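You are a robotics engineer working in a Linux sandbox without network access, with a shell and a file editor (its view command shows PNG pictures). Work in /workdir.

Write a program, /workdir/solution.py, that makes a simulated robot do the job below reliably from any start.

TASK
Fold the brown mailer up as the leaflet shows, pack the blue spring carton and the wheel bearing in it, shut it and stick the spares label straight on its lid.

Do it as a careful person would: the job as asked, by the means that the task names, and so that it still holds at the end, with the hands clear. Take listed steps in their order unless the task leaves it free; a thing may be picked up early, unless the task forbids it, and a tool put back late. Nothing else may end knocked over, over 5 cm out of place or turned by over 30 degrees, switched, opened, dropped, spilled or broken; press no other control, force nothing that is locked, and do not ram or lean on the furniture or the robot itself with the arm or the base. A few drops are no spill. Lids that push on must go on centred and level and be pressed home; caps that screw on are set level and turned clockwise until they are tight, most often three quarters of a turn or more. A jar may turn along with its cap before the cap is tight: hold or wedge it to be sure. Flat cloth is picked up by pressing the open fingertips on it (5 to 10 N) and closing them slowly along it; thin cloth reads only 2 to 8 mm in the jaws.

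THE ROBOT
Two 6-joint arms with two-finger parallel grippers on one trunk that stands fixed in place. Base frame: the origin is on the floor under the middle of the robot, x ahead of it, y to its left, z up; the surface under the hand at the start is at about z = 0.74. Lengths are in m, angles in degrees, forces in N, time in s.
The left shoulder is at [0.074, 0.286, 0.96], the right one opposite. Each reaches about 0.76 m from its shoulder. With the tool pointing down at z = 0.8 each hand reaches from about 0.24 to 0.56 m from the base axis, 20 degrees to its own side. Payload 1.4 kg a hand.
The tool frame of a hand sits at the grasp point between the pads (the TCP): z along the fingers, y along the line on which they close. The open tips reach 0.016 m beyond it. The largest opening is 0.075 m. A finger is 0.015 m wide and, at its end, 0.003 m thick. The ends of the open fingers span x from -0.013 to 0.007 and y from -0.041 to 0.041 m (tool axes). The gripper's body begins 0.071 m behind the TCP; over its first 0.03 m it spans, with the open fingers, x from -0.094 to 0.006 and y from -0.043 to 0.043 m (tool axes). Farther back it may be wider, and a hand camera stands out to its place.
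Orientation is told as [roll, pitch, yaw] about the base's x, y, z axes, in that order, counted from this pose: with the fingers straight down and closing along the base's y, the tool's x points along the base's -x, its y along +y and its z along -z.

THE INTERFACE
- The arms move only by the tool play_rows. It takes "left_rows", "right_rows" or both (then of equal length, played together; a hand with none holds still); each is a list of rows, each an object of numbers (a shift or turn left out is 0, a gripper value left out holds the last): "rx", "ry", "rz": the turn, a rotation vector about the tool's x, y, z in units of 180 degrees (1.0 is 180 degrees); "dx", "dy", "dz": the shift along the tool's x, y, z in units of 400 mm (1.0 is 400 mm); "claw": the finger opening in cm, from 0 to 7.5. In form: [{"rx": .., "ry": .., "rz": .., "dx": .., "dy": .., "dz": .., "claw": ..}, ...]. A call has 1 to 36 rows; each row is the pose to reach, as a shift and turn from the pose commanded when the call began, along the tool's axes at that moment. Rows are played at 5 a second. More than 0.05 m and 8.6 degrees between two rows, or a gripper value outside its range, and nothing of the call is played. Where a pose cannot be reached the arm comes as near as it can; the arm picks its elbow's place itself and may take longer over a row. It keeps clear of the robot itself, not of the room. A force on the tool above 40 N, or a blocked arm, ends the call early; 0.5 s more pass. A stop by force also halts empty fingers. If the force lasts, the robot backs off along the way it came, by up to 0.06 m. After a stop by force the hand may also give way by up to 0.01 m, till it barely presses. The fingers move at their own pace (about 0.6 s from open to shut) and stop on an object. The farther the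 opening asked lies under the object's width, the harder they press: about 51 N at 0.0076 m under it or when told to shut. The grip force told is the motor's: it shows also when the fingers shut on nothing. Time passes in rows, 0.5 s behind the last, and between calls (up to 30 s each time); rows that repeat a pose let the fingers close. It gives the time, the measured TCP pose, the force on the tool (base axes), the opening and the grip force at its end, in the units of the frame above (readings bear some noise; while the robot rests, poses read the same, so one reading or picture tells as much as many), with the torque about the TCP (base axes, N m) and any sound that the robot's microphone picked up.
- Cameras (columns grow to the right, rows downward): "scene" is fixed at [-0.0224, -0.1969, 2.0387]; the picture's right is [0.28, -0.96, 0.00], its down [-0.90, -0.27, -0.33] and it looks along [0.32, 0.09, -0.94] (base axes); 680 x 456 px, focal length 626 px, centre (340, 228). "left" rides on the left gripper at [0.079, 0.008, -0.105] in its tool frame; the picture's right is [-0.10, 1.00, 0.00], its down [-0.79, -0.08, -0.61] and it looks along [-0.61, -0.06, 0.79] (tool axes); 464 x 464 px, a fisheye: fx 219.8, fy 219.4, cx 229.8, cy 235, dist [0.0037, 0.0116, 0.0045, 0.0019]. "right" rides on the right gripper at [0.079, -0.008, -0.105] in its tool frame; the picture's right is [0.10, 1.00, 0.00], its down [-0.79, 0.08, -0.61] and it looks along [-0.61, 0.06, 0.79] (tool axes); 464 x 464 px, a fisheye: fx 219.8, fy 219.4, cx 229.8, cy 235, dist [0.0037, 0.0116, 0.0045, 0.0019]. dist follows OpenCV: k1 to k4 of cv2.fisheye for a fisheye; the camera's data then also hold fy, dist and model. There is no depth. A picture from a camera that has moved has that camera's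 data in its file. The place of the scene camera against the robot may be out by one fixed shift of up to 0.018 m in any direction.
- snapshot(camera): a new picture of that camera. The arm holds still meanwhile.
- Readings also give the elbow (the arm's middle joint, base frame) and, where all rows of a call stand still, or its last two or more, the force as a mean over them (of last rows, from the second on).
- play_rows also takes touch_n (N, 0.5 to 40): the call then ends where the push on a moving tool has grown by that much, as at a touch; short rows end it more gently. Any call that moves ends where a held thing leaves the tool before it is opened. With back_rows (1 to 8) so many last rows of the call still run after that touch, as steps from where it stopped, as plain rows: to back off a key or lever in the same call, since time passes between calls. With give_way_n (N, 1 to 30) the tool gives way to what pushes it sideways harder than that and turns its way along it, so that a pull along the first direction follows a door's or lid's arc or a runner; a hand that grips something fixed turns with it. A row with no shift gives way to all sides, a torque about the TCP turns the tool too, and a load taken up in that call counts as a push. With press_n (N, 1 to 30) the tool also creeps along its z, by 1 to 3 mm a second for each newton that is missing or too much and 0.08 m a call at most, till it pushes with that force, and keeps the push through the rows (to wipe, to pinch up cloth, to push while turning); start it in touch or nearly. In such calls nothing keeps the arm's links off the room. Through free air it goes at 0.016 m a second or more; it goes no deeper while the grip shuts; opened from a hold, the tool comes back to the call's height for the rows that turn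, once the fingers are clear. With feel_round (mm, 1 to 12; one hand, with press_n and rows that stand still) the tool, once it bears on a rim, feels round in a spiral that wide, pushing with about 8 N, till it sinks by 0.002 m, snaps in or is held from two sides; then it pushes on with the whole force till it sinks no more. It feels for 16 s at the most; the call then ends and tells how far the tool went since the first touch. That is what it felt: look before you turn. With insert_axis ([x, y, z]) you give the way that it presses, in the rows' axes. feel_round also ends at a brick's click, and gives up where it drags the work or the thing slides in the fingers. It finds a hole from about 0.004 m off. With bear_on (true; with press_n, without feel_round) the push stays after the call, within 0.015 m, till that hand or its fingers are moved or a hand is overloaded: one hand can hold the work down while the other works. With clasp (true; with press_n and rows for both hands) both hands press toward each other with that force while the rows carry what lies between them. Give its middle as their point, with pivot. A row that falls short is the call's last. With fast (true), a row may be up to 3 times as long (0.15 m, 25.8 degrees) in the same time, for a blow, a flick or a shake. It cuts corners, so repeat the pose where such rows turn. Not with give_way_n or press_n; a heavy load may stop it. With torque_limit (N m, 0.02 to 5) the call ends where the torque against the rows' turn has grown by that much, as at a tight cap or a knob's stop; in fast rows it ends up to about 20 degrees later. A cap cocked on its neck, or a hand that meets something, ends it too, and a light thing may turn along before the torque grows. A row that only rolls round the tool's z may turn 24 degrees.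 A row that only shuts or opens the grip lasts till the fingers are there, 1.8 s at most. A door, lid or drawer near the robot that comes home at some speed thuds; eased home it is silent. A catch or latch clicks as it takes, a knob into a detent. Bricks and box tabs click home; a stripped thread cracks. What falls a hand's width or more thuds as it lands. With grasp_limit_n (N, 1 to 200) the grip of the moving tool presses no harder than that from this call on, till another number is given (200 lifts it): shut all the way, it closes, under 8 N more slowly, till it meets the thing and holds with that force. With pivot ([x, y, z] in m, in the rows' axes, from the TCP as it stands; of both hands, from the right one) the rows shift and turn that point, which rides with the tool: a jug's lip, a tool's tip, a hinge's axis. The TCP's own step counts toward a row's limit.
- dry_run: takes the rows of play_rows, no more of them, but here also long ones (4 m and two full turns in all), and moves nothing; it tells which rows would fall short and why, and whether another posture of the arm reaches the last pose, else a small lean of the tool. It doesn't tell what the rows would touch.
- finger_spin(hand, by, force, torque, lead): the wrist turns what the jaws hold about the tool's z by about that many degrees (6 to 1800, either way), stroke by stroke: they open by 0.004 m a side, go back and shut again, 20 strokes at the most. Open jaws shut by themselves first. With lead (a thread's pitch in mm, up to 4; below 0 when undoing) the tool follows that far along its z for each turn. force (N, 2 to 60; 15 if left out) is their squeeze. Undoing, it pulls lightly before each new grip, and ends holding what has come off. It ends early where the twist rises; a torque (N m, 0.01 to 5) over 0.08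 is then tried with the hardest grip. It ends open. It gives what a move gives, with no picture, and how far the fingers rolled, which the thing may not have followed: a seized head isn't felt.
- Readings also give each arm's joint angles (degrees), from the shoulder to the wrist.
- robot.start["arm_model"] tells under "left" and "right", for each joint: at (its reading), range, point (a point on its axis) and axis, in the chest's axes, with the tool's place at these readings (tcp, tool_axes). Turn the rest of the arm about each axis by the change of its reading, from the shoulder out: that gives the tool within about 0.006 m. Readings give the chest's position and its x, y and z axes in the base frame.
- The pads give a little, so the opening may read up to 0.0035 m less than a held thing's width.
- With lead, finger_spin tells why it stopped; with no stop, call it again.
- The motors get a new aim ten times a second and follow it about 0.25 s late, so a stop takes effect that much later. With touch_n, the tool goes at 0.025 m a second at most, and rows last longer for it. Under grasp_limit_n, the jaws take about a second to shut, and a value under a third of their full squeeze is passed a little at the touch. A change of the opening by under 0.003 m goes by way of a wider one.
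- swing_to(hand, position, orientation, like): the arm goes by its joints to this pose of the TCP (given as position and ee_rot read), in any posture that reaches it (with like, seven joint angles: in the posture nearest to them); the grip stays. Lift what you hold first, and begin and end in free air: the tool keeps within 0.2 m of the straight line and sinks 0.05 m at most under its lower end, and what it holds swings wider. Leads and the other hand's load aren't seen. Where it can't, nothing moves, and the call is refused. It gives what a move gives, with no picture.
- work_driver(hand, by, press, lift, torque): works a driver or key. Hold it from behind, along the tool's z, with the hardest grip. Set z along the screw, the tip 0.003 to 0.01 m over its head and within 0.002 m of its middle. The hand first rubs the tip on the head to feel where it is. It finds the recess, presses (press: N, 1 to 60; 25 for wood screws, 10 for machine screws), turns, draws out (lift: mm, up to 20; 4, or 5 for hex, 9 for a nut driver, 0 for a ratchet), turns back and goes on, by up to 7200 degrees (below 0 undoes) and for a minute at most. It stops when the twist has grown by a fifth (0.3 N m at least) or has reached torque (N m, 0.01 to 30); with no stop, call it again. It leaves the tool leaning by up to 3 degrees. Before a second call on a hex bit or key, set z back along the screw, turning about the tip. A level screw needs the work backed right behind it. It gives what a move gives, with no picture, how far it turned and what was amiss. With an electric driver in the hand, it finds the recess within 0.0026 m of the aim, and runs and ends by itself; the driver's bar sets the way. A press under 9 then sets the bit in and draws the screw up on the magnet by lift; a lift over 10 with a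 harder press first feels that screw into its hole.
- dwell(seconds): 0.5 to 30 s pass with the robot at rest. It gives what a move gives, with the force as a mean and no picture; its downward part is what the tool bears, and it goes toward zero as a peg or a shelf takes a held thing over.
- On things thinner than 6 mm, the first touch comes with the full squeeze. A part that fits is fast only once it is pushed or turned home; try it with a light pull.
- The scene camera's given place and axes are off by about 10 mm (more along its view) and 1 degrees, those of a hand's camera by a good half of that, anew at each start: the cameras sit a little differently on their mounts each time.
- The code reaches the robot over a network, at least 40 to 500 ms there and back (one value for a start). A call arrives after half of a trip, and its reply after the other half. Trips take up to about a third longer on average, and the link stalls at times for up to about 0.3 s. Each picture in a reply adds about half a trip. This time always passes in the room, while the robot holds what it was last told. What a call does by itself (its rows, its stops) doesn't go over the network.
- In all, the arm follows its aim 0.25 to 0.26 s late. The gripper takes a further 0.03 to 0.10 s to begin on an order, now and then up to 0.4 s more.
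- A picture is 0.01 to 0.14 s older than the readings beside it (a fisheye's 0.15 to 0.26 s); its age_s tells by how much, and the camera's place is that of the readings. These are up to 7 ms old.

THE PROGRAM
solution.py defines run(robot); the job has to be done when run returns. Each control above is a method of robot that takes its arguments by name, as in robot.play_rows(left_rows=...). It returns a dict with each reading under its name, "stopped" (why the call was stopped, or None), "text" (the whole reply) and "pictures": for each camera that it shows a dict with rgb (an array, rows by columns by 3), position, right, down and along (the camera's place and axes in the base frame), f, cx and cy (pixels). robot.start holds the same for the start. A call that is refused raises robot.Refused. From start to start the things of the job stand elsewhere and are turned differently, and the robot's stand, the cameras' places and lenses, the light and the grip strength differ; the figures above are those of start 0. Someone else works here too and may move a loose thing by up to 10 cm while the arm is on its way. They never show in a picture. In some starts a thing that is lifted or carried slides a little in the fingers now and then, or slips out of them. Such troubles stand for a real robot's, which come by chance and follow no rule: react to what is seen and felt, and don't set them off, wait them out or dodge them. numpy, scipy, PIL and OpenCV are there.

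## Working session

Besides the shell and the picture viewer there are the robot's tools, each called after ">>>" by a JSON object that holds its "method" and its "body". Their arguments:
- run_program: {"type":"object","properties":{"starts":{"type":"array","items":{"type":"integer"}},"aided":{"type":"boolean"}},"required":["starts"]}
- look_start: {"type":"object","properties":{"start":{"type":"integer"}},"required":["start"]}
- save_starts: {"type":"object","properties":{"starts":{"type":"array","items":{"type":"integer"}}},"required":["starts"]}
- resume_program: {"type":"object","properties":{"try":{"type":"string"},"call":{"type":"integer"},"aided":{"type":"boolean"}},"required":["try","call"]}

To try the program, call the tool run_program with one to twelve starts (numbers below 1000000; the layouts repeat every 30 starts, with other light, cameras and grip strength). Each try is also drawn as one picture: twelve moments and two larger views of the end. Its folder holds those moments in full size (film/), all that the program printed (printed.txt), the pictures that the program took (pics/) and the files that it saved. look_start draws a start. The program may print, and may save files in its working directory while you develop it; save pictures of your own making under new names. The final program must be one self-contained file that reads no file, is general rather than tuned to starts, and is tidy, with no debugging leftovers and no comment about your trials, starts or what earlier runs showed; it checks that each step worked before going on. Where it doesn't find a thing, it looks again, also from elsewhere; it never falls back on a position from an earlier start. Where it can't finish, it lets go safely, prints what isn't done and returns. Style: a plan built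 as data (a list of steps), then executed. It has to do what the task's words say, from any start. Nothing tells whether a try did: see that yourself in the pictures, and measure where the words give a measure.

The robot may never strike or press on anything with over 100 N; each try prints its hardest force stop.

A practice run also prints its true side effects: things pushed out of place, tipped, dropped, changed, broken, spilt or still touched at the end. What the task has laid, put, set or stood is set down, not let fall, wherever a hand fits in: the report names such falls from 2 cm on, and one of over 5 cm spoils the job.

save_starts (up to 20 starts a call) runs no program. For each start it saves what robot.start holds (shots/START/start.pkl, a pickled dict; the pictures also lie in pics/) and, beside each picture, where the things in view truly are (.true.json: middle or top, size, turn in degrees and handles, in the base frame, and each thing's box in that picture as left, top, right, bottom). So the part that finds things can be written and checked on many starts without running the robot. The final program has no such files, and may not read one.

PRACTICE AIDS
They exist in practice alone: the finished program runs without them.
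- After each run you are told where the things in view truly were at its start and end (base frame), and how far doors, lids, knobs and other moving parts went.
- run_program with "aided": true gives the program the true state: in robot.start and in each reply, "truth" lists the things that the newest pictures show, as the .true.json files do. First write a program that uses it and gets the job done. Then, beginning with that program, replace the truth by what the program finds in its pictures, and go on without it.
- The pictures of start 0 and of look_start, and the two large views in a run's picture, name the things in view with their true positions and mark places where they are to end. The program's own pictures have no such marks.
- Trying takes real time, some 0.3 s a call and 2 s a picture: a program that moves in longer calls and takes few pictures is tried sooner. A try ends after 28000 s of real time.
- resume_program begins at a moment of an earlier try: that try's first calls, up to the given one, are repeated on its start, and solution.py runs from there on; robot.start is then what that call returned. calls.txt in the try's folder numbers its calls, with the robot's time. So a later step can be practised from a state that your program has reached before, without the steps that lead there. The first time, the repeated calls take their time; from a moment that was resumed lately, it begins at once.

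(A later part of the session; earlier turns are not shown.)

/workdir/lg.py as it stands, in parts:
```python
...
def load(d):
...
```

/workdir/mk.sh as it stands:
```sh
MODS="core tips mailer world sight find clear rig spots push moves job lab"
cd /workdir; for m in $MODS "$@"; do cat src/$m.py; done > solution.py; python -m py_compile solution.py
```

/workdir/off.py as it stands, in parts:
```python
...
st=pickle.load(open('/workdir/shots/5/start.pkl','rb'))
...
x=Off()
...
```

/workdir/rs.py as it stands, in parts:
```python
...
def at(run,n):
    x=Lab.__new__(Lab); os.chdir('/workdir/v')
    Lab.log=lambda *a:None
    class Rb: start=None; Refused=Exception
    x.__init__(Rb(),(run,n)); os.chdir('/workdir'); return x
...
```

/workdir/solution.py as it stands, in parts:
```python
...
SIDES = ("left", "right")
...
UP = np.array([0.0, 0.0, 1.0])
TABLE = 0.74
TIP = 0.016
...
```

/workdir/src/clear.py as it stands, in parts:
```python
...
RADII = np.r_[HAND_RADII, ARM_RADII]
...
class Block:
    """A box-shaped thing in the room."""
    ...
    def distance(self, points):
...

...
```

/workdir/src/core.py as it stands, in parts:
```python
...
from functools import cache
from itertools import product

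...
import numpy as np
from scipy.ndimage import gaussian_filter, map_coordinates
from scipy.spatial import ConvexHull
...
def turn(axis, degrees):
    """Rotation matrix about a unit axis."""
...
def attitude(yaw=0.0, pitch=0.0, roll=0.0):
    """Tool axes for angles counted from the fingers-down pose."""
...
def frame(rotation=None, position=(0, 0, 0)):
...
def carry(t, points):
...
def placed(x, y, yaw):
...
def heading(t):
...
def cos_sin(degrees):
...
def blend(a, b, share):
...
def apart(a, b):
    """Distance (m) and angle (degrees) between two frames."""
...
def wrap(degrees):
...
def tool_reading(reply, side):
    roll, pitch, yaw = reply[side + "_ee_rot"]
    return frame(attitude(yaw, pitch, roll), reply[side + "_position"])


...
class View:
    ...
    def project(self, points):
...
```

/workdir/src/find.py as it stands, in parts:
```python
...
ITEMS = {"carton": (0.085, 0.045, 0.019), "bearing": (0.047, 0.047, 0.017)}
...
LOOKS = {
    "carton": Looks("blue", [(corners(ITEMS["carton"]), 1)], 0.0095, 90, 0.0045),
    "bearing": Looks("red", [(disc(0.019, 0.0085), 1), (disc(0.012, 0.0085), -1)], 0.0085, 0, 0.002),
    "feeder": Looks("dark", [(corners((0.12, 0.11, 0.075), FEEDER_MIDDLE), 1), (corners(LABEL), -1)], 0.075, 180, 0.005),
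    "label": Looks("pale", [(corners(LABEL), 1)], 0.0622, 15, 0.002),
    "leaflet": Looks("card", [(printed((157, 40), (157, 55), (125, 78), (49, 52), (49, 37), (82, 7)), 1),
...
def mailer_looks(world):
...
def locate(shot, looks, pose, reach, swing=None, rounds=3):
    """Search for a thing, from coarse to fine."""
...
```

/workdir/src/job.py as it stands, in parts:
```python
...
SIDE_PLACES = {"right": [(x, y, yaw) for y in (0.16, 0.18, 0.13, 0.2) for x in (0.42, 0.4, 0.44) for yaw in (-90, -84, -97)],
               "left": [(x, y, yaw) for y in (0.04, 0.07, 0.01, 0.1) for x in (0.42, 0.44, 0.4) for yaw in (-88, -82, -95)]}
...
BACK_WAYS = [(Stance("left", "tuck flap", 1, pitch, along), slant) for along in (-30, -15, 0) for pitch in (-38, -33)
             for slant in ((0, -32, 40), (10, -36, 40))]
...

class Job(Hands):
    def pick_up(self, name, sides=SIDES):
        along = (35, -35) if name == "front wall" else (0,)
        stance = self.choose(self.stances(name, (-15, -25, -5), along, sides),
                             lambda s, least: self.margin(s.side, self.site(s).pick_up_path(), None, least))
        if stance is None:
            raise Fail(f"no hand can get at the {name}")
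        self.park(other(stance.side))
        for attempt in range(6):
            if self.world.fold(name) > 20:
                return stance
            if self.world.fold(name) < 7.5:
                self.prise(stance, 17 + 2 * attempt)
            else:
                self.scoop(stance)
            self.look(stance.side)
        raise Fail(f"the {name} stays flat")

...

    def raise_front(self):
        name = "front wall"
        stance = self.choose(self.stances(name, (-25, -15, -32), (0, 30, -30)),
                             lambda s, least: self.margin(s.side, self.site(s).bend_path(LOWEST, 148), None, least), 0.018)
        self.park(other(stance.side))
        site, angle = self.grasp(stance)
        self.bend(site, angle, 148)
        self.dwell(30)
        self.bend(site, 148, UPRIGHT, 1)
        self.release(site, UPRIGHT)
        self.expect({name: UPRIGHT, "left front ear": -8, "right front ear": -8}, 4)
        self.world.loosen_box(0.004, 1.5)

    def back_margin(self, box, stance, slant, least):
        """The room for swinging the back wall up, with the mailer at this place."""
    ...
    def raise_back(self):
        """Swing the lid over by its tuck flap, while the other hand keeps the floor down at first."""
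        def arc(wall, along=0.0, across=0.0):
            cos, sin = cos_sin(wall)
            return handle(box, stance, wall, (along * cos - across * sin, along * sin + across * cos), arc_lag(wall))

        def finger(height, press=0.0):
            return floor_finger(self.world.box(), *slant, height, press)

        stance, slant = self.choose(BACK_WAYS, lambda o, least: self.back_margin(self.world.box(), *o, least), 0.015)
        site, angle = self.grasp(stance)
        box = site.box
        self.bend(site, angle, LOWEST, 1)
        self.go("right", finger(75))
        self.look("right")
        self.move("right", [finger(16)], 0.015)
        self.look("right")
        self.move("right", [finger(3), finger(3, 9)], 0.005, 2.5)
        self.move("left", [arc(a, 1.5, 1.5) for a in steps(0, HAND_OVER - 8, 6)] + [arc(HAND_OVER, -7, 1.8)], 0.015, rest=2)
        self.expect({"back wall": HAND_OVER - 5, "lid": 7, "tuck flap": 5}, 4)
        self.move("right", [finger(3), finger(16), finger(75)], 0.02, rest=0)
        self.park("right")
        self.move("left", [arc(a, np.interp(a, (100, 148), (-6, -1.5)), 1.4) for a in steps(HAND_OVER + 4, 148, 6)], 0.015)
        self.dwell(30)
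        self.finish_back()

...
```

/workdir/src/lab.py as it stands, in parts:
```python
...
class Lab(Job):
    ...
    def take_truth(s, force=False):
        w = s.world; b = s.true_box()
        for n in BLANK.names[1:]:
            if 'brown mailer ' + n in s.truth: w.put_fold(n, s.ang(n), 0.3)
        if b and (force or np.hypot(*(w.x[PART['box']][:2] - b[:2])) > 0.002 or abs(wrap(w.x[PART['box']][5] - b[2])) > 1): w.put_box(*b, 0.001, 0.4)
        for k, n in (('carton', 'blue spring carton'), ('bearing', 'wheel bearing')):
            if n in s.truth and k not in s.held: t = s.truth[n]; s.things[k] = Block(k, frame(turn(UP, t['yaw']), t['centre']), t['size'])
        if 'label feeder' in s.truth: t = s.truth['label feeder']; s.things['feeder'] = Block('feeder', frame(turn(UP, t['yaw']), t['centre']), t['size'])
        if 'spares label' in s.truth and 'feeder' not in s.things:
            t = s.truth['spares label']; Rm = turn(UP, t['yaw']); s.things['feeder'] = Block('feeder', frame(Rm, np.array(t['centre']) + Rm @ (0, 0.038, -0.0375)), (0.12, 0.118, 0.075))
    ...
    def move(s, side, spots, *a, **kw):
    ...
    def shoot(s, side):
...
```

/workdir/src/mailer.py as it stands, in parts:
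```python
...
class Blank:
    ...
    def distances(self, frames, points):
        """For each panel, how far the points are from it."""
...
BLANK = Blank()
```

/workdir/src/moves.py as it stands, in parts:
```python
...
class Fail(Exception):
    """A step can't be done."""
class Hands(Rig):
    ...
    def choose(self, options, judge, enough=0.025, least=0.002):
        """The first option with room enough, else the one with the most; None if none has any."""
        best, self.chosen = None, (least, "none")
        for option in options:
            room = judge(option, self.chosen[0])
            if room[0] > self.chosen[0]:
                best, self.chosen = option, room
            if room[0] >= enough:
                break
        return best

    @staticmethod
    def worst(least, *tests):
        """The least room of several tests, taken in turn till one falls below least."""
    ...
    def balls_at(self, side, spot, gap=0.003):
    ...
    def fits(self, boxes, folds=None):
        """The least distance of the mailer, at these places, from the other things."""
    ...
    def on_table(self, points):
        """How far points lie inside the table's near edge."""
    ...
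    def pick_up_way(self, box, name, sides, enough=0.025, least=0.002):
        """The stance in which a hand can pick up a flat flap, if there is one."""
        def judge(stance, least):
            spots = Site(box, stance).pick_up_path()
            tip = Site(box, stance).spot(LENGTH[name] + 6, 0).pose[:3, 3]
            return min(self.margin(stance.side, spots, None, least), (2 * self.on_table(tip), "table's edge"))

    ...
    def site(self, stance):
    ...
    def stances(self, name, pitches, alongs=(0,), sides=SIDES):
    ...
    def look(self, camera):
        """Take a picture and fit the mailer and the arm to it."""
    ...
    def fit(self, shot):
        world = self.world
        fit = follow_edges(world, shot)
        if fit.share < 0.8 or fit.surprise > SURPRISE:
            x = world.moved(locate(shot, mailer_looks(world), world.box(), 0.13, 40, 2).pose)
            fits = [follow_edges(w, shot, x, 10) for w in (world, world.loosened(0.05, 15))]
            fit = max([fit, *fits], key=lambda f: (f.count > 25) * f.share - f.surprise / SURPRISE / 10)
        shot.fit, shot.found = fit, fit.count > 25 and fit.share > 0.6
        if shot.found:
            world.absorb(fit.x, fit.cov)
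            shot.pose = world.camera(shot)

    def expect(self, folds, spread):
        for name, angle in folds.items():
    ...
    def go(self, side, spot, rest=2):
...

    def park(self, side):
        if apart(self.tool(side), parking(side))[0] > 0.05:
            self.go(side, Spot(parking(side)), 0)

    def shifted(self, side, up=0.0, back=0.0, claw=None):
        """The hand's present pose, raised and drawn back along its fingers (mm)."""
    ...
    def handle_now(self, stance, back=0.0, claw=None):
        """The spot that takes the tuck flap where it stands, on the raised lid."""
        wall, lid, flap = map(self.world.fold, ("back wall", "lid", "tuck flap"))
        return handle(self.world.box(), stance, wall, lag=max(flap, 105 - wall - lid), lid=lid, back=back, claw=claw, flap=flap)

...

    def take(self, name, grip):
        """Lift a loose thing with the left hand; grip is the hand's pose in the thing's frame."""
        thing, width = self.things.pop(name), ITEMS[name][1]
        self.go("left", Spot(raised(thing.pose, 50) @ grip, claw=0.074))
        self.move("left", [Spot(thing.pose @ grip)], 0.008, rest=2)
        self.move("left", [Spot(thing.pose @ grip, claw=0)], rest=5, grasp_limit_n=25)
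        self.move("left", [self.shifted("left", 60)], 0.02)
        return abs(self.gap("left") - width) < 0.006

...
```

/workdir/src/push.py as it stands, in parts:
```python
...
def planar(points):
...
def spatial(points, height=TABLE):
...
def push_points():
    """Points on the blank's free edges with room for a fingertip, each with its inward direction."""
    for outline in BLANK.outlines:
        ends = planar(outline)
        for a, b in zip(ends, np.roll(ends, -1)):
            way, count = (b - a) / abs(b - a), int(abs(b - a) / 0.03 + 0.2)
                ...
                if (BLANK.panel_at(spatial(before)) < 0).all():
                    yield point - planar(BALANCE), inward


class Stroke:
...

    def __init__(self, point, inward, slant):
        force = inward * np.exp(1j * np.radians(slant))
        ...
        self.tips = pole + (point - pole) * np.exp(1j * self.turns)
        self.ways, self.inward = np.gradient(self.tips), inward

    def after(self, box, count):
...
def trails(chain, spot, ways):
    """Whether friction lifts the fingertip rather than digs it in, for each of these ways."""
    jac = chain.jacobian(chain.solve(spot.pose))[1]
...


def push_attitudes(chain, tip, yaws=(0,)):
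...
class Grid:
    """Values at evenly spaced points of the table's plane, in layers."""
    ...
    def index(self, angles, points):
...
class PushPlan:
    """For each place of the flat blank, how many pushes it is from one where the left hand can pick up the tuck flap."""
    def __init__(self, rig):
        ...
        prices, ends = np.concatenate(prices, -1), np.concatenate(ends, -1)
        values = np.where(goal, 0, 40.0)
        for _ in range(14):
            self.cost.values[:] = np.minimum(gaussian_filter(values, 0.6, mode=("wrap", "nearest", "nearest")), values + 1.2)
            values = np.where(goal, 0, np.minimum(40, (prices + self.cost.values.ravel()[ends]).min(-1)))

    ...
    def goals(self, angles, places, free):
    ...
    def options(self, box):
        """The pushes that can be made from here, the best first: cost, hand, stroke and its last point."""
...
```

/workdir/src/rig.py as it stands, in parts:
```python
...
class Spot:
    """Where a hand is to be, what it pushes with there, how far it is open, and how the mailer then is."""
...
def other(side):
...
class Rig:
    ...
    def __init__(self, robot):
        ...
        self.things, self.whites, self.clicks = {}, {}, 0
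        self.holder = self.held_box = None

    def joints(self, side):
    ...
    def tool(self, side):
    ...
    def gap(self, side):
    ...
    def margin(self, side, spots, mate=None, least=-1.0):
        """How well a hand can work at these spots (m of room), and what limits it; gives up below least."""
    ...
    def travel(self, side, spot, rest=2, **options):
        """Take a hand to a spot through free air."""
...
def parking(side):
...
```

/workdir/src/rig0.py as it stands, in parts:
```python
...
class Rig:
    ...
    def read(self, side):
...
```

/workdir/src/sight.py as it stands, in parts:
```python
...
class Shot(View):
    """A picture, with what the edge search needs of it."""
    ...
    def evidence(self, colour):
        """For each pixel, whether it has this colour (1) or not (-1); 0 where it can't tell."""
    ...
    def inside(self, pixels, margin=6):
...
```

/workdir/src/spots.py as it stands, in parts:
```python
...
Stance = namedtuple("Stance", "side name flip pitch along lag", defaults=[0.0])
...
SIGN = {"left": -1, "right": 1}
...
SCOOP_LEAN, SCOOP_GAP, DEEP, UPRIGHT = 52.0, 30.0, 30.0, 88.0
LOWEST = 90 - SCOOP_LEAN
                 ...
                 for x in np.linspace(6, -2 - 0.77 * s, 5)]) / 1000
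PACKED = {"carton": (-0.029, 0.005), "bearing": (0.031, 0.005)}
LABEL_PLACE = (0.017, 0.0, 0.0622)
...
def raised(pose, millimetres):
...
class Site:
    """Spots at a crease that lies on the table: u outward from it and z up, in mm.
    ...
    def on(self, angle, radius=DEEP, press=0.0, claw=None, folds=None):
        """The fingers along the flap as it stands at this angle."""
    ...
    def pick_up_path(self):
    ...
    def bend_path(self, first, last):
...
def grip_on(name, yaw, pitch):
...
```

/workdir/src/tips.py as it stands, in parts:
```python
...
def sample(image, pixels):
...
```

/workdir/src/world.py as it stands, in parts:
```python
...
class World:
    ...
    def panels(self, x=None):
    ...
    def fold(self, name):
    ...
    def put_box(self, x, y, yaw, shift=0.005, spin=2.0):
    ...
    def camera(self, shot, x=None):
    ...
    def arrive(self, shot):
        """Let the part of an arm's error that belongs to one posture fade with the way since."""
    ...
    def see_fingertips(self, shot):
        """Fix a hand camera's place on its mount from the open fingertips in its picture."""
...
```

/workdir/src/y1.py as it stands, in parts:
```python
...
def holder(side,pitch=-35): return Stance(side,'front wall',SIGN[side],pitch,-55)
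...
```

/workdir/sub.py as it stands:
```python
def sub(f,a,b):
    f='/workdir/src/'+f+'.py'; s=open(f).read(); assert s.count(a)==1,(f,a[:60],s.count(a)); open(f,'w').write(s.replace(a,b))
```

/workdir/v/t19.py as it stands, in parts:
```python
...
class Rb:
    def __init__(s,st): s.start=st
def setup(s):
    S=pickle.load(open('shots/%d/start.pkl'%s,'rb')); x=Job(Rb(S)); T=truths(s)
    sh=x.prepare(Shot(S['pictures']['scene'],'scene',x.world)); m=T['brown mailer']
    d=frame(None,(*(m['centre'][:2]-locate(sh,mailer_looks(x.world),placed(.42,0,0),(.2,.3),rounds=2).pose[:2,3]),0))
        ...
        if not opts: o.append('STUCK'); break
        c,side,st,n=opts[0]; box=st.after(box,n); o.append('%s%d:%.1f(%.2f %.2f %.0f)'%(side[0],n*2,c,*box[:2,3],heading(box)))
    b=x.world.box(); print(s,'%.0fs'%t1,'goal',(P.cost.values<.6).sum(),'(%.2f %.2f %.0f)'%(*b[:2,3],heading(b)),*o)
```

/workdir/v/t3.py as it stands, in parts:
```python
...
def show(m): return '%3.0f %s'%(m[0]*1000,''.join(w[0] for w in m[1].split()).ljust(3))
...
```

```bash
cd /workdir && cat > src/opening.py <<'E'


# ------------------------------------------- finding the things and making room

# Where each thing is searched for at first: the middle of a region and how far it reaches in x and y.
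REGIONS = {"carton": ((0.46, 0.15), (0.32, 0.6)), "bearing": ((0.46, 0.15), (0.32, 0.6)), "feeder": ((0.48, -0.27), (0.27, 0.3)),
           "leaflet": ((0.72, 0.05), (0.2, 0.38))}
LOOKOUTS = [(0.36, 0.1, 0.98, -20, -15), (0.36, 0.36, 0.98, 10, -15), (0.46, 0.14, 1.0, -10, -40), (0.44, 0.44, 1.0, 20, -35)]
STATIONS = sorted(product((0.34, 0.355, 0.37, 0.4, 0.43, 0.46), (0.06, 0.09, 0.12, 0.15, 0.18, 0.21), (-27, -20, -12, -4)),
                  key=lambda p: np.linalg.norm(np.subtract(p, (0.4, 0.14, -18)) * (1, 1, 0.002)))
CARRY_HEIGHT = 35


def lookout(side, x, y, z, yaw, pitch, roll=0):
    sign = -SIGN[side]
    return Spot(frame(attitude(sign * yaw, pitch, sign * roll), (x, sign * y, z)))


class Opening(Hands):
    """Looking round, and getting the loose things and the flat blank to where the hands can work."""

    def pictures(self):
        """Pictures from one place after another, for as long as something is searched for."""
        yield self.shoot("scene")
        free = [side for side in SIDES if not self.holder or self.holder.side != side]
        for side in free:
            self.park(side)
        yield self.shoot("scene")
        for side in free:
            for place in LOOKOUTS:
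                if self.travel(side, lookout(side, *place)):
                    yield self.shoot(side)
            self.park(side)

    def see(self, name, shot, anywhere=False):
        """Take a thing's place from a picture, if it shows there."""
        middle, reach = REGIONS[name]
        searches = [(self.things[name].pose, 0.13)] if name in self.things else []
        for pose, reach in searches + [(frame(None, (*middle, TABLE + LOOKS[name].height)), reach)] * anywhere:
            found = locate(shot, LOOKS[name], pose, reach)
            if found.agreement > 0.8 and found.score > 0.45:
                self.things[name] = Block(name, found.pose)
                return True
        return False

    def search(self, name, shots=()):
        if not any(self.see(name, shot, True) for shot in chain(shots, self.pictures())):
            raise Fail(f"the {name} isn't to be seen")

    def search_mailer(self):
        for shot in self.pictures():
            found = locate(shot, mailer_looks(self.world), placed(0.42, 0, 0), (0.22, 0.35), rounds=2)
            if found.agreement > 0.75:
                self.world.put_box(*found.pose[:2, 3], heading(found.pose), 0.05, 5)
                if self.fit(shot):
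                    return
        raise Fail("the mailer isn't to be seen")

    def find_mailer(self, *cameras):
        """Look with one camera after another till one shows the mailer."""
        if not any(self.look(camera).found for camera in (*cameras, "scene")):
            self.search_mailer()

    def survey(self):
        """Fit the arms and the cameras to each other by views of the blank, then find everything else."""
        shots = []
        for side in SIDES:
            self.world.see_fingertips(Shot(self.robot.start["pictures"][side], side, self.world))
            self.park(side)
        self.search_mailer()
        for side in SIDES:
            x, y, _ = carry(self.world.box(), BALANCE)
            for ahead, *rest in ((0, 0.94, -25, -8), (0.02, 0.89, 20, -20, -20)):
                self.go(side, lookout(side, np.clip(x + ahead, 0.34, 0.45), np.clip(0.125 - SIGN[side] * y, 0, 0.3), *rest), 3)
                shots.append(self.look(side))
            self.park(side)
        shots = [self.look("scene"), self.shoot("left"), self.shoot("right"), *shots]
        for shot in shots:
            shot.pose = self.world.camera(shot)
        for name in REGIONS:
            self.search(name, shots)
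        self.table = locate(shots[0], LOOKS["table"], placed(0.25, 0, 0), (0.17, 0), 0, 1).pose
        self.bare = Grid(0.1 + 0.2j, 0.8 + 0.85j, 0.01, 1)
        for shot in shots:
            pixels = shot.project(spatial(self.bare.points))
            self.bare.values += sample(shot.evidence("table"), pixels) * shot.inside(pixels)
        self.station = self.choose([placed(*p) for p in STATIONS], self.station_margin, 0.0125)
        if self.station is None:
            raise Fail("there is no room to fold the mailer")

    def station_margin(self, box, least):
        """The room for raising the front and back walls at this place, once the items are out of the way."""
        things = self.things
        self.things = {name: thing for name, thing in things.items() if name not in ITEMS}
        room = self.worst(least, lambda: self.fits([box]), lambda: (self.on_table(box[:3, 3]) - 0.04, "table's edge"),
                          lambda: self.back_way(box, least)[1], lambda: self.front_margin(box, least))
        self.things = things
        return room

    def elbow_room(self, points):
        """How far points on the table are from where the mailer and the hands will be."""
        hand = self.balls_at("left", Site(self.station, Stance("left", "tuck flap", 1, -30, 0)).on(LOWEST, 74, claw=SCOOP_GAP))[0]
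        low = hand[:, 2] - RADII < TABLE + 0.04
        taken = np.vstack([carry(box, BLANK.points[::3]) for box in (self.station, placed(*SIDE_PLACES["right"][0]))] + [hand[low]])
        room = cdist(points[:, :2], taken[:, :2]) - np.r_[np.zeros(len(taken) - low.sum()), RADII[low]]
        inner = np.linalg.norm(points[:, :2] - carry(self.station, BALANCE)[:2], axis=1) - 0.2
        return np.minimum(room.min(1), inner) * np.where(points[:, 1] > 0.3, 1, -1)

    def is_aside(self, name):
        place = self.things[name].pose[None, :3, 3]
        return self.elbow_room(place)[0] > 0.025 + ITEMS[name][0] / 2 and self.grip_for(name, (PACK_PITCH,)) is not None

    def grip_for(self, name, pitches, goals=lambda yaw: [], enough=0.012):
        """The yaw against the item and the pitch at which the left hand can take it, and set it down at the goals."""
        thing = self.things.pop(name)
        bearing = np.degrees(np.angle(planar(thing.pose[:3, 3] - self.world.chains["left"].points[0])))
        yaws = sorted(range(0, 360, 180 if name == "carton" else 15), key=lambda a: abs(wrap(heading(thing.pose) + a - bearing)))

        def judge(grip, least):
            spots = [Spot(pose @ grip_on(name, *grip), claw=0.074 if pose is thing.pose else ITEMS[name][1], touch=())
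                     for pose in (thing.pose, raised(thing.pose, 50), *goals(grip[0]))]
            return self.margin("left", spots, None, least)

        grip = self.choose([(yaw, pitch) for yaw in yaws[:13] for pitch in pitches], judge, enough)
        self.things[name] = thing
        return grip

    def free_place(self, name):
        """A bare place on the table, out of the way, where the left hand can set an item down; the hand's yaw comes with it."""
        points = spatial(self.bare.points.ravel(), TABLE + LOOKS[name].height)
        bare = minimum_filter(gaussian_filter(self.bare.values[0], 1), 9, mode="constant").ravel() > 0.2
        others = np.min([b.distance(points) for b in self.things.values() if b.name != name], 0)
        blank = BLANK.distances(self.world.panels(), points).min(0)
        worth = np.minimum(self.elbow_room(points), 0.11) + np.minimum(others - 0.09, 0) + 0.5 * np.minimum(blank, 0.1)
        worth = np.where(bare & (others > 0.05) & (blank > 0.05) & (self.on_table(points) > 0.04), worth - 0.05 * points[:, 1], -1)
        thing, shoulder = self.things.pop(name, None), self.world.chains["left"].points[0]

        def judge(pose, least):
            return self.margin("left", [Spot(pose @ grip_on(name, 0, PACK_PITCH), claw=0.074, touch=())], None, least)

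        place = self.choose((frame(turn(UP, np.degrees(np.angle(planar(points[k] - shoulder))) + swivel), points[k])
                             for k in np.argsort(-worth)[:600] if worth[k] > -1 for swivel in (0, -30)), judge, 0.02)
        self.things.update({name: thing} if thing else {})
        if place is None:
            raise Fail(f"there is no free place for the {name}")
        return place

    def take(self, name, grip):
        """Lift an item with the left hand."""
        pose = self.things[name].pose
        self.go("left", Spot(raised(pose, 55) @ grip, claw=0.074))
        if not self.see(name, self.look("left")) or np.greater(apart(pose, self.things[name].pose), (0.035, 25)).any():
            raise Fail(f"the {name} isn't where it was")
        pose = self.things.pop(name).pose
        self.move("left", [Spot(raised(pose, 35) @ grip), Spot(pose @ grip)], 0.008, rest=2)
        self.move("left", [Spot(pose @ grip, claw=0)], rest=5, grasp_limit_n=ITEM_SQUEEZE)
        self.load = name, grip
        self.move("left", [self.shifted("left", CARRY_HEIGHT)], 0.015)
        self.check_load()

    def check_load(self):
        name = self.load[0]
        if abs(self.gap("left") - ITEMS[name][1]) > 0.008:
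            self.load = None
            raise Fail(f"the {name} isn't in the hand")

    def set_down(self, pose):
        """Lower the held item onto a place and open the fingers a little."""
        name, grip = self.load
        self.check_load()
        self.move("left", [Spot(raised(pose, 12) @ grip)], 0.015, rest=0)
        self.move("left", [Spot(pose @ grip, force=(0, 0, -2))], 0.005, rest=2)
        self.move("left", [Spot(pose @ grip, claw=ITEMS[name][1] + 0.009)], rest=3, grasp_limit_n=200)
        self.load = None

    def put(self, pose):
        name, grip = self.load
        self.go("left", Spot(raised(pose, CARRY_HEIGHT) @ grip))
        self.set_down(pose)
        self.move("left", [self.shifted("left", 55)], 0.015)
        self.things[name] = Block(name, pose)
        self.see(name, self.shoot("left"))

    def put_aside(self, name):
        place = self.free_place(name)
        grip = self.grip_for(name, (PACK_PITCH, -22, -10, -45, 5), lambda yaw: [place @ frame(turn(UP, -yaw))])
        if grip is None:
            raise Fail(f"the left hand can't get at the {name}")
        self.park("right")
        self.take(name, grip_on(name, *grip))
        self.put(place @ frame(turn(UP, -grip[0])))

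    def drag_way(self, box, goal):
        """How the left hand can draw the blank to the goal by its tuck flap: its stance and the places on the way."""
        def places(swerve):
            return [frame(None, (swerve * np.sin(np.pi * s), 0, 0)) @ blend(box, goal, s) for s in np.linspace(0, 1, 7)[1:]]

        def judge(way, least):
            stance, path = way
            spots = [Site(p, stance).on(*a) for p in (box, *path[1::2]) for a in ((LOWEST, 76), (80, DEEP))]
            room = min(self.fits(path[:-1]), (self.on_table(np.array([carry(p, BALANCE) for p in path])).min() - 0.02, "table's edge"))
            return self.worst(least, lambda: (room[0] + 0.008, room[1]), lambda: self.margin("left", spots, None, least))

        paths = [places(swerve) for swerve in (0, -0.03, 0.03, -0.06)]
        return self.choose(product(self.stances("tuck flap", (-25, -15, -35, -42), sides=("left",)), paths), judge, 0.015)

    def within_reach(self):
        """Whether the left hand can get hold of the tuck flap and draw the blank to its station."""
        box = self.world.box()
        flat = self.world.fold("tuck flap") < RAISED
        return not (flat and self.pick_up_way(box, "tuck flap", ("left",), 0.012, 0.01) is None) and self.drag_way(box, self.station) is not None

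    def next_push(self, plan):
        box, lying = self.world.box(), self.world.panels()[:, 2, 2] > 0.99

        def judge(spots, least):
            sliding_well = all(trails(self.world.chains[side], s, s.force / SLIDE_PRESS + UP) for s in (spots[3], spots[-3]))
            return self.margin(side, spots[1::2], None, least) if sliding_well else (-1.0, "friction")

        for _, side, stroke, count in plan.options(box)[:150]:
            tips = carry(box, BALANCE + spatial(stroke.tips[:count + 1], 0))
            if lying[stroke.panel] and self.on_table(tips).min() > 0.02:
                attitudes = push_attitudes(self.world.chains[side], tips[count // 2], (0, 30, -30))
                axes = self.choose(attitudes, lambda a, least: judge(stroke.spots(box, a, count), least), 0.02, 0.008)
                if axes is not None:
                    return side, stroke, axes, count
        raise Fail("the blank can't be pushed any nearer")

    def push_blank(self):
        """Push the flat blank by its edge, stroke by stroke, till its tuck flap is within reach."""
        plan = None
        for _ in range(12):
            if self.within_reach():
                return
            plan = plan or PushPlan(self)
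            side, stroke, axes, count = self.next_push(plan)
            self.park(other(side))
            if self.arrive(side, lambda: stroke.spots(self.world.box(), axes, count)[0]):
                box = self.world.box()
                spots = stroke.spots(box, axes, count)
                self.move(side, spots[:3], 0.006, rest=0) and self.move(side, spots[3:-2], 0.0105, rest=1)
                self.move(side, [self.shifted(side, 0)] * (self.reply["stopped"] is not None) or spots[-2:], 0.015, rest=0)
                self.move(side, [self.shifted(side, 70)], rest=2)
                goal = stroke.after(box, count)
                self.world.put_box(*goal[:2, 3], heading(goal), 0.025, 10)
                self.find_mailer(side)
E
python - <<'E'
from sub import sub
sub('core','import product','import chain, product')
sub('core','gaussian_filter, map_coordinates','gaussian_filter, map_coordinates, minimum_filter')
sub('push','''    for outline in BLANK.outlines:
        ends''','''    for panel, outline in enumerate(BLANK.outlines):
        ends''')
sub('push','yield point - planar(BALANCE), inward','yield panel, point - planar(BALANCE), inward')
sub('push','def __init__(self, point, inward, slant):','def __init__(self, panel, point, inward, slant):')
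sub('push','self.ways, self.inward = np.gradient(self.tips), inward','self.ways, self.panel, self.inward = np.gradient(self.tips), panel, inward')
sub('push','''        values = np.where(goal, 0, 40.0)
''','''        rest = 2.5 * np.abs(places - planar(carry(rig.station, BALANCE))) + np.abs(wrap(np.degrees(angles) - heading(rig.station))) / 100
        values = ended = np.where(goal, rest, 40.0)
''')
sub('push','np.where(goal, 0, np.minimum(40, (prices + self.cost.values.ravel()[ends]).min(-1)))','np.minimum(ended, (prices + self.cost.values.ravel()[ends]).min(-1))')
sub('spots','PACKED = {','PACK_PITCH, ITEM_SQUEEZE, RAISED = -35.0, 30, 20.0\nPACKED = {')
sub('rig','self.holder = self.held_box = None','self.holder = self.held_box = self.load = None')
s=open('src/moves.py').read(); open('src/moves.py','w').write(s[:s.index('\n    def take(self')])
sub('moves','''            shot.pose = world.camera(shot)
''','''            shot.pose = world.camera(shot)
        return shot.found
''')
sub('moves','''    def park(self, side):''','''    def arrive(self, side, place):
        """Go to a spot that is given against the mailer; tells whether the view from there finds the mailer unmoved."""
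        spot = place()
        self.go(side, spot)
        self.find_mailer(side)
        return np.less(apart(place().pose, spot.pose), (0.025, 12)).all() and apart(self.tool(side), spot.pose)[0] < 0.04

    def park(self, side):''')
sub('job','class Job(Hands):','class Job(Opening):')
sub('job','''        along = (35, -35) if name == "front wall" else (0,)
        stance = self.choose(self.stances(name, (-15, -25, -5), along, sides),
                             lambda s, least: self.margin(s.side, self.site(s).pick_up_path(), None, least))
''','''        stance = self.pick_up_way(self.world.box(), name, sides)
''')
sub('job','''    def raise_front(self):
        name = "front wall"
        stance = self.choose(self.stances(name, (-25, -15, -32), (0, 30, -30)),
                             lambda s, least: self.margin(s.side, self.site(s).bend_path(LOWEST, 148), None, least), 0.018)
''','''    def front_way(self, box, least=0.002):
        return self.choose(self.stances("front wall", (-25, -15, -32), (0, 30, -30)),
                           lambda s, least: self.margin(s.side, Site(box, s).bend_path(LOWEST, 148), None, least), 0.018, least)

    def front_margin(self, box, least):
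        self.front_way(box, least)
        room = self.chosen
        self.pick_up_way(box, "front wall", SIDES, 0.015, least)
        return min(room, self.chosen)

    def back_way(self, box, least=0.002):
        return self.choose(BACK_WAYS, lambda o, least: self.back_margin(box, *o, least), 0.015, least), self.chosen

    def raise_front(self):
        name = "front wall"
        stance = self.front_way(self.world.box())
''')
sub('job','self.choose(BACK_WAYS, lambda o, least: self.back_margin(self.world.box(), *o, least), 0.015)\n        site','self.back_way(self.world.box())[0]\n        site')
sub('moves','''        best, self.chosen = None, (least, "none")
        for option in options:
            room = judge(option, self.chosen[0])
            if room[0] > self.chosen[0]:
                best, self.chosen = option, room
            if room[0] >= enough:
                break
        return best
''','''        best, most = None, (least, "none")
        for option in options:
            room = judge(option, most[0])
            if room[0] > most[0]:
                best, most = option, room
            if room[0] >= enough:
                break
        self.chosen = most
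        return best
''')
E
sed -i 's/push moves job/push moves opening job/' mk.sh
cat > v/t20.py <<'E'
import sys; sys.path.insert(0,'/workdir'); sys.path.insert(0,'/workdir/v')
from t19 import *
for s in map(int,sys.argv[1:]):
    x=setup(s); T=x.truth; t0=time.time(); o=[]
    for k in SIDES: x.reply[k+'_position']=parking(k)[:3,3]; x.reply[k+'_ee_rot']=(0,-15,-40*SIGN[k]); x.aim[k]=x.joints(k)
    for k,n in (('carton','blue spring carton'),('bearing','wheel bearing')): x.things[k]=Block(k,frame(turn(UP,T[n]['yaw']),T[n]['centre']))
    x.bare=Grid(0.1+0.2j,0.8+0.85j,0.01,1); x.bare.values[0]=(x.bare.points.imag<max(.57,T['blue spring carton']['centre'][1]+.1))&(x.on_table(spatial(x.bare.points))>0)
    x.station=x.choose([placed(*p) for p in STATIONS],x.station_margin,.0125); b=x.world.box()
    o.append('(%.2f %.2f %.0f) e%.2f l%.2f'%(*b[:2,3],heading(b),x.table[0,3],x.things['leaflet'].pose[0,3]))
    if x.station is None: print(s,*o,'NO STATION'); continue
    o.append('A(%.2f %.2f %.0f)'%(*x.station[:2,3],heading(x.station))+show(x.chosen))
    try:
        for n in ('carton','bearing'):
            if x.is_aside(n): o.append('ok'); continue
            p=x.free_place(n); g=x.grip_for(n,(PACK_PITCH,-22,-10,-45,5),lambda yaw:[p@frame(turn(UP,-yaw))]); c=x.chosen
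            if g is None: o.append('NOGRIP'); continue
            x.things[n]=Block(n,p@frame(turn(UP,-g[0]))); o.append('%s(%.2f %.2f r%.0f)%s%s'%(n[0],*p[:2,3],x.elbow_room(p[None,:3,3])[0]*1000,show(c)[:3],'' if x.is_aside(n) else '!'))
        P=None
        for k in range(12):
            if x.within_reach(): o.append('drag'+show(x.chosen)); break
            P=P or PushPlan(x); side,st,ax,n=x.next_push(P); b=st.after(x.world.box(),n); x.world.put_box(*b[:2,3],heading(b)); o.append('%s%d'%(side[0],n*2))
        b=x.world.box(); o.append('(%.2f %.2f %.0f)'%(*b[:2,3],heading(b)))
    except Fail as e: o.append('FAIL '+str(e))
    print(s,*o,'%.0fs'%(time.time()-t0),flush=True)
E
(python v/t20.py $(seq 0 14) > v/o1.txt 2>&1 &  python v/t20.py $(seq 15 29) > v/o2.txt 2>&1; wait); cat v/o1.txt v/o2.txt
```

```text
0 (0.32 -0.15 -98) e0.19 l0.62 A(0.40 0.15 -20) 13 t   ok ok r20 l2 r2 l2 r18 drag  8 b   (0.37 -0.07 -17) 10s
1 (0.37 0.04 -58) e0.23 l0.70 A(0.40 0.15 -20) 13 t   c(0.65 0.45 r112) 24 b(0.33 0.50 r116) 32 l18 drag 30 j5  (0.34 0.05 -25) 11s
2 (0.48 -0.14 -109) e0.33 l0.81 A(0.40 0.18 -12) 14 fw  ok b(0.38 0.28 r140) 20 l20 l14 r8 l2 r2 r2 r2 r2 l2 r2 r2 r2 (0.36 -0.29 -51) 10s
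3 (0.40 0.05 172) e0.18 l0.65 A(0.40 0.18 -12) 14 fw  c(0.50 0.25 r108) 18 ok l18 l4 l2 l4 r4 l20 l20 l20 drag  8 b   (0.42 0.22 13) 14s
4 (0.45 -0.01 70) e0.28 l0.75 A(0.40 0.15 -20) 13 t   c(0.35 0.26 r108) 21 b(0.67 0.39 r111) 23 r14 r8 r8 l8 drag  8 c   (0.47 -0.10 1) 11s
5 (0.39 0.01 9) e0.19 l0.68 A(0.40 0.15 -20) 13 t   ok b(0.67 0.39 r111) 23 drag  3 fs  (0.39 0.01 9) 1s
6 (0.34 0.02 -71) e0.18 l0.63 A(0.40 0.15 -20) 13 t   c(0.67 0.39 r111) 23 b(0.42 0.29 r106) 24 r12 r12 drag  8 b   (0.35 -0.09 -24) 13s
7 (0.35 -0.01 -97) e0.23 l0.69 A(0.40 0.15 -20) 13 t   c(0.67 0.39 r111) 23 ok l14 l20 l2 drag  8 b   (0.34 -0.10 -27) 13s
8 (0.43 -0.04 -127) e0.23 l0.70 A(0.40 0.15 -20) 13 t   c(0.37 0.24 r136) 23 ok l20 l16 r20 drag  8 b   (0.34 -0.10 -24) 10s
9 (0.33 -0.11 -37) e0.19 l0.64 A(0.40 0.15 -20) 13 t   ok ok l4 r2 drag  8 b   (0.34 -0.08 -30) 11s
10 (0.47 -0.12 -42) e0.28 l0.74 A(0.40 0.15 -20) 13 t   ok ok r12 l2 l2 l2 r10 l20 drag  8 b   (0.45 0.15 10) 10s
11 (0.52 0.01 33) e0.28 l0.77 A(0.40 0.15 -20) 13 t   NOGRIP b(0.34 0.50 r111) 36 l12 drag 31 j5  (0.47 0.05 11) 11s
12 (0.38 0.05 -73) e0.23 l0.70 A(0.40 0.15 -20) 13 t   c(0.65 0.46 r119) 23 b(0.32 0.50 r118) 26 l20 l10 drag 30 j5  (0.35 -0.01 -20) 12s
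13 (0.32 -0.08 -116) e0.18 l0.66 A(0.40 0.15 -20) 13 t   ok ok r14 r4 r14 l2 l4 l2 l2 r2 r18 l4 drag  8 b   (0.32 0.03 -23) 11s
14 (0.49 0.02 119) e0.17 l0.66 A(0.40 0.15 -20) 13 t   NOGRIP ok r20 l16 r20 l4 drag  8 b   (0.38 -0.11 1) 12s
15 (0.45 -0.05 -59) e0.28 l0.77 A(0.40 0.15 -20) 13 t   ok b(0.38 0.27 r117) 26 r4 l20 l4 drag  8 c   (0.33 -0.10 -21) 10s
16 (0.34 -0.07 -71) e0.23 l0.69 A(0.40 0.15 -20) 13 t   c(0.45 0.24 r145) 51 b(0.67 0.39 r111) 23 r14 l12 drag  8 c   (0.39 -0.12 -23) 10s
17 (0.39 -0.02 -112) e0.23 l0.67 A(0.40 0.15 -20) 13 t   c(0.67 0.39 r111) 23 b(0.35 0.26 r108) 21 l20 r20 l8 drag  8 b   (0.34 -0.08 -21) 10s
18 (0.49 0.04 42) e0.33 l0.79 A(0.40 0.18 -12) 14 fw  c(0.67 0.40 r112) 22 b(0.62 0.51 r122) 42 l18 drag 29 fs  (0.45 0.14 14) 11s
19 (0.53 -0.10 43) e0.28 l0.76 A(0.40 0.15 -20) 13 t   c(0.35 0.25 r114) 22 ok r2 r2 r4 r14 l14 drag  8 b   (0.44 0.09 9) 9s
20 (0.42 0.17 -157) e0.28 l0.73 A(0.40 0.15 -20) 13 t   c(0.67 0.39 r111) 23 b(0.61 0.50 r124) 51 l20 l20 l16 l20 drag 31 j5  (0.40 0.07 -11) 12s
21 (0.48 0.01 85) e0.28 l0.77 A(0.40 0.15 -20) 13 t   c(0.67 0.39 r111) 23 ok l20 l16 l10 drag  8 b   (0.43 0.14 9) 12s
22 (0.39 0.18 154) e0.18 l0.67 A(0.40 0.15 -20) 13 t   c(0.62 0.48 r114) 30 b(0.33 0.50 r116) 33 l8 l16 l20 l20 l18 drag  8 j3  (0.36 0.06 -1) 11s
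23 (0.41 0.04 -60) e0.23 l0.70 A(0.40 0.15 -20) 13 t   c(0.67 0.39 r111) 23 b(0.60 0.50 r116) 51 l20 l6 drag 30 j5  (0.38 0.01 -11) 12s
24 (0.50 -0.02 144) e0.33 l0.79 A(0.40 0.18 -12) 14 fw  c(0.40 0.25 r176) 36 ok r18 r20 r14 l2 r2 r2 r2 l2 r2 r2 r2 l12 (0.55 0.08 48) 12s
25 (0.36 -0.01 -122) e0.18 l0.64 A(0.40 0.15 -20) 13 t   c(0.37 0.27 r113) 18 ok l18 l4 r14 r20 drag  8 b   (0.32 -0.10 -19) 12s
26 (0.39 -0.05 -25) e0.24 l0.71 A(0.40 0.15 -20) 13 t   c(0.67 0.39 r111) 23 ok l4 drag  8 b   (0.38 -0.08 -20) 12s
27 (0.43 0.11 -106) e0.33 l0.79 A(0.43 0.12 -20) 14 te  ok b(0.39 0.50 r119) 48 l18 l16 l16 drag 30 j5  (0.39 -0.02 -16) 12s
28 (0.47 0.16 -90) e0.28 l0.75 A(0.40 0.15 -20) 13 t   NOGRIP b(0.33 0.50 r116) 32 l20 l20 drag 31 j5  (0.35 0.02 -20) 12s
29 (0.32 0.03 -117) e0.18 l0.65 A(0.40 0.15 -20) 13 t   ok ok l20 l20 l20 drag  8 b   (0.39 0.16 -3) 10s
```

```bash
cd /workdir && python - <<'E'
from sub import sub
sub('opening','return np.minimum(room.min(1), inner) * np.where(points[:, 1] > 0.3, 1, -1)','return np.min([room.min(1), inner, points[:, 1] - 0.25], 0)')
E
cat > v/t21.py <<'E'
import sys; sys.path.insert(0,'/workdir'); sys.path.insert(0,'/workdir/v')
from t19 import *
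for s in range(30):
    x=setup(s); T=x.truth; o=[]
    for k,n in (('carton','blue spring carton'),('bearing','wheel bearing')): x.things[k]=Block(k,frame(turn(UP,T[n]['yaw']),T[n]['centre']))
    for k in ITEMS:
        t=x.things.pop(k); b=np.degrees(np.angle(planar(t.pose[:3,3]-x.world.chains['left'].points[0])))
        ms=[(x.margin('left',[Spot(P@grip_on(k,y,p),claw=.074,touch=()) for P in (t.pose,raised(t.pose,50))]),p,round(wrap(heading(t.pose)+y-b))) for y in range(0,360,180 if k=='carton' else 30) for p in (-55,-45,-35,-22,-10,5,20,35)]
        m=max(ms); x.things[k]=t
        if m[0][0]<.02: o.append('%s %.2f %.2f %s %s'%(k,*t.pose[:2,3],show(m[0]),m[1:]))
    if o: print(s,*o)
E
python v/t21.py
```

```text
11 carton 0.59 0.41   1 fs  (-45, -77)
28 carton 0.67 0.53  -3 fs  (-45, 37)
```

```bash
cd /workdir && python - <<'E'
from sub import sub
sub('spots','''def grip_on(name, yaw, pitch):
    axes = attitude(yaw, pitch)
    return frame(axes, (0.0035 - ITEMS[name][2] / 2) * UP - axes @ (0.004, 0, TIP) + axes[:, 0] * (1, 1, 0) * 0.004)
''','''def grip_on(name, yaw, pitch, short=0.0, roll=0.0):
    """The hand's pose in an item's frame, perhaps short of its middle and leaning to one side."""
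    axes = turn(UP, yaw) @ turn((1, 0, 0), roll) @ attitude(0, pitch)
    low = 0.0035 + 0.035 * abs(cos_sin(roll)[1]) - ITEMS[name][2] / 2
    return frame(axes, low * UP - axes @ (0.004, 0, TIP) + axes[:, 0] * (1, 1, 0) * (0.004 + short))
''')
sub('opening','''    def grip_for(self, name, pitches, goals=lambda yaw: [], enough=0.012):
        """The yaw against the item and the pitch at which the left hand can take it, and set it down at the goals."""''','''    def grip_for(self, name, pitches, goals=lambda yaw: [], awkward=False):
        """A grip in which the left hand can take an item and bring it to the goals; if need be an awkward one."""''')
sub('opening','''        grip = self.choose([(yaw, pitch) for yaw in yaws[:13] for pitch in pitches], judge, enough)
''','''        grips = list(product(yaws[:13], pitches))
        if awkward and name == "carton":
            grips += [(yaw + skew, pitch, short, roll) for roll in (0, 11, -11) for skew in (0, 20, -20) for short in (0, 0.022)
                      for yaw, pitch in grips]
        grip = self.choose(grips, judge, 0.012)
''')
sub('opening','lambda yaw: [place @ frame(turn(UP, -yaw))])','lambda yaw: [place @ frame(turn(UP, -yaw))], True)')
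sub('opening','worth - 0.05 * points[:, 1], -1)','worth - 0.15 * np.abs(far - 0.4), -1)')
sub('opening','''        thing, shoulder = self.things.pop(name, None), self.world.chains["left"].points[0]
''','''        thing = self.things.pop(name, None)
''')
sub('opening','''        blank = BLANK.distances(self.world.panels(), points).min(0)
''','''        blank, shoulder = BLANK.distances(self.world.panels(), points).min(0), self.world.chains["left"].points[0]
        far = np.abs(planar(points - shoulder))
''')
E
(python v/t20.py $(seq 0 14) > v/o1.txt 2>&1 &  python v/t20.py $(seq 15 29) > v/o2.txt 2>&1; wait); cat v/o1.txt v/o2.txt | sed 's/ e0.*A(/ A(/'
```

```text
0 (0.32 -0.15 -98) A(0.40 0.15 -20) 13 t   c(0.38 0.53 r110) 51 b(0.57 0.53 r115) 51 r20 r20 drag 16 l   (0.34 -0.06 -20) 12s
1 (0.37 0.04 -58) A(0.40 0.15 -20) 13 t   c(0.38 0.53 r110) 51 b(0.57 0.53 r115) 51 l18 drag 30 j5  (0.34 0.05 -25) 11s
2 (0.48 -0.14 -109) A(0.40 0.18 -12) 14 fw  c(0.58 0.53 r111) 51 b(0.65 0.43 r114) 35 l20 r20 l8 drag 29 fs  (0.39 -0.07 -14) 14s
3 (0.40 0.05 172) A(0.40 0.18 -12) 14 fw  c(0.31 0.53 r104) 18 b(0.58 0.53 r111) 25 l20 r12 l20 l20 l20 drag 22 l   (0.37 0.09 -11) 14s
4 (0.45 -0.01 70) A(0.40 0.15 -20) 13 t   c(0.38 0.53 r110) 43 b(0.57 0.53 r115) 51 l20 l18 drag 11 j3  (0.41 0.06 8) 11s
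5 (0.39 0.01 9) A(0.40 0.15 -20) 13 t   c(0.38 0.53 r110) 34 b(0.57 0.53 r115) 51 drag  3 fs  (0.39 0.01 9) 0s
6 (0.34 0.02 -71) A(0.40 0.15 -20) 13 t   c(0.38 0.53 r110) 51 b(0.57 0.53 r115) 23 l16 r10 drag 29 l   (0.36 0.02 -19) 10s
7 (0.35 -0.01 -97) A(0.40 0.15 -20) 13 t   c(0.38 0.53 r110) 48 b(0.57 0.53 r115) 51 r18 r16 l6 drag 30 j5  (0.35 -0.03 -19) 12s
8 (0.43 -0.04 -127) A(0.40 0.15 -20) 13 t   c(0.38 0.53 r110) 51 b(0.57 0.53 r115) 51 l20 r20 l18 drag 31 j5  (0.36 0.02 -18) 11s
9 (0.33 -0.11 -37) A(0.40 0.15 -20) 13 t   c(0.38 0.53 r110) 51 b(0.57 0.53 r115) 22 r8 drag 31 j5  (0.35 -0.08 -22) 10s
10 (0.47 -0.12 -42) A(0.40 0.15 -20) 13 t   c(0.38 0.53 r110) 37 b(0.56 0.53 r109) 48 r20 drag 31 j5  (0.37 -0.03 -14) 11s
11 (0.52 0.01 33) A(0.40 0.15 -20) 13 t   NOGRIP b(0.38 0.53 r110) 39 l14 drag 30 j3  (0.45 0.07 9) 10s
12 (0.38 0.05 -73) A(0.40 0.15 -20) 13 t   c(0.38 0.53 r110) 48 b(0.57 0.53 r115) 51 l20 l10 drag 30 j5  (0.35 -0.01 -20) 11s
13 (0.32 -0.08 -116) A(0.40 0.15 -20) 13 t   c(0.38 0.53 r110) 48 b(0.57 0.53 r115) 22 r14 l20 l20 drag 30 j5  (0.36 0.08 -11) 11s
14 (0.49 0.02 119) A(0.40 0.15 -20) 13 t   c(0.38 0.53 r110) 20 b(0.57 0.53 r115) 51 l20 l20 l14 l10 drag 23 j3  (0.39 0.02 -2) 11s
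15 (0.45 -0.05 -59) A(0.40 0.15 -20) 13 t   c(0.38 0.53 r110) 35 b(0.57 0.53 r115) 48 r18 l10 drag 30 j5  (0.36 0.00 -19) 13s
16 (0.34 -0.07 -71) A(0.40 0.15 -20) 13 t   c(0.38 0.53 r110) 51 b(0.57 0.53 r115) 51 l20 l6 drag 30 j5  (0.36 0.01 -19) 12s
17 (0.39 -0.02 -112) A(0.40 0.15 -20) 13 t   c(0.38 0.53 r110) 51 b(0.57 0.53 r115) 31 l20 l20 l8 drag 31 j5  (0.34 0.02 -20) 11s
18 (0.49 0.04 42) A(0.40 0.18 -12) 14 fw  c(0.37 0.55 r89) 51 b(0.56 0.55 r114) 51 l16 drag 24 j3  (0.43 0.09 13) 12s
19 (0.53 -0.10 43) A(0.40 0.15 -20) 13 t   c(0.38 0.53 r110) 51 b(0.57 0.53 r115) 51 r20 drag 29 j3  (0.49 0.02 12) 12s
20 (0.42 0.17 -157) A(0.40 0.15 -20) 13 t   c(0.38 0.54 r119) 51 b(0.55 0.54 r111) 46 l20 l20 l20 l18 drag 30 j5  (0.40 0.06 -10) 10s
21 (0.48 0.01 85) A(0.40 0.15 -20) 13 t   c(0.38 0.53 r110) 35 b(0.57 0.53 r115) 51 r20 r20 drag  4 j3  (0.42 -0.08 7) 12s
22 (0.39 0.18 154) A(0.40 0.15 -20) 13 t   c(0.38 0.53 r110) 30 b(0.57 0.53 r115) 49 l8 l16 l20 l20 l16 drag 10 j3  (0.37 0.07 0) 10s
23 (0.41 0.04 -60) A(0.40 0.15 -20) 13 t   c(0.38 0.53 r110) 49 b(0.57 0.53 r115) 42 l20 l6 drag 30 j5  (0.38 0.01 -11) 10s
24 (0.50 -0.02 144) A(0.40 0.18 -12) 14 fw  c(0.58 0.53 r111) 51 b(0.65 0.43 r114) 36 r14 r20 l14 r20 drag 29 fs  (0.47 0.10 19) 12s
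25 (0.36 -0.01 -122) A(0.40 0.15 -20) 13 t   c(0.38 0.53 r110) 18 b(0.57 0.53 r115) 51 l20 l20 l14 drag 31 j5  (0.35 0.02 -19) 11s
26 (0.39 -0.05 -25) A(0.40 0.15 -20) 13 t   c(0.38 0.53 r110) 28 b(0.57 0.53 r115) 25 l6 drag 30 j5  (0.36 -0.03 -17) 11s
27 (0.43 0.11 -106) A(0.43 0.12 -20) 14 te  ok b(0.38 0.54 r159) 48 l18 l16 l16 drag 30 j5  (0.40 0.07 -10) 11s
28 (0.47 0.16 -90) A(0.40 0.15 -20) 13 t   NOGRIP b(0.38 0.54 r119) 48 l20 l20 drag 31 j5  (0.35 0.02 -20) 10s
29 (0.32 0.03 -117) A(0.40 0.15 -20) 13 t   c(0.38 0.53 r110) 48 b(0.57 0.53 r115) 19 r20 r20 l12 drag 31 j5  (0.36 0.02 -19) 11s
```

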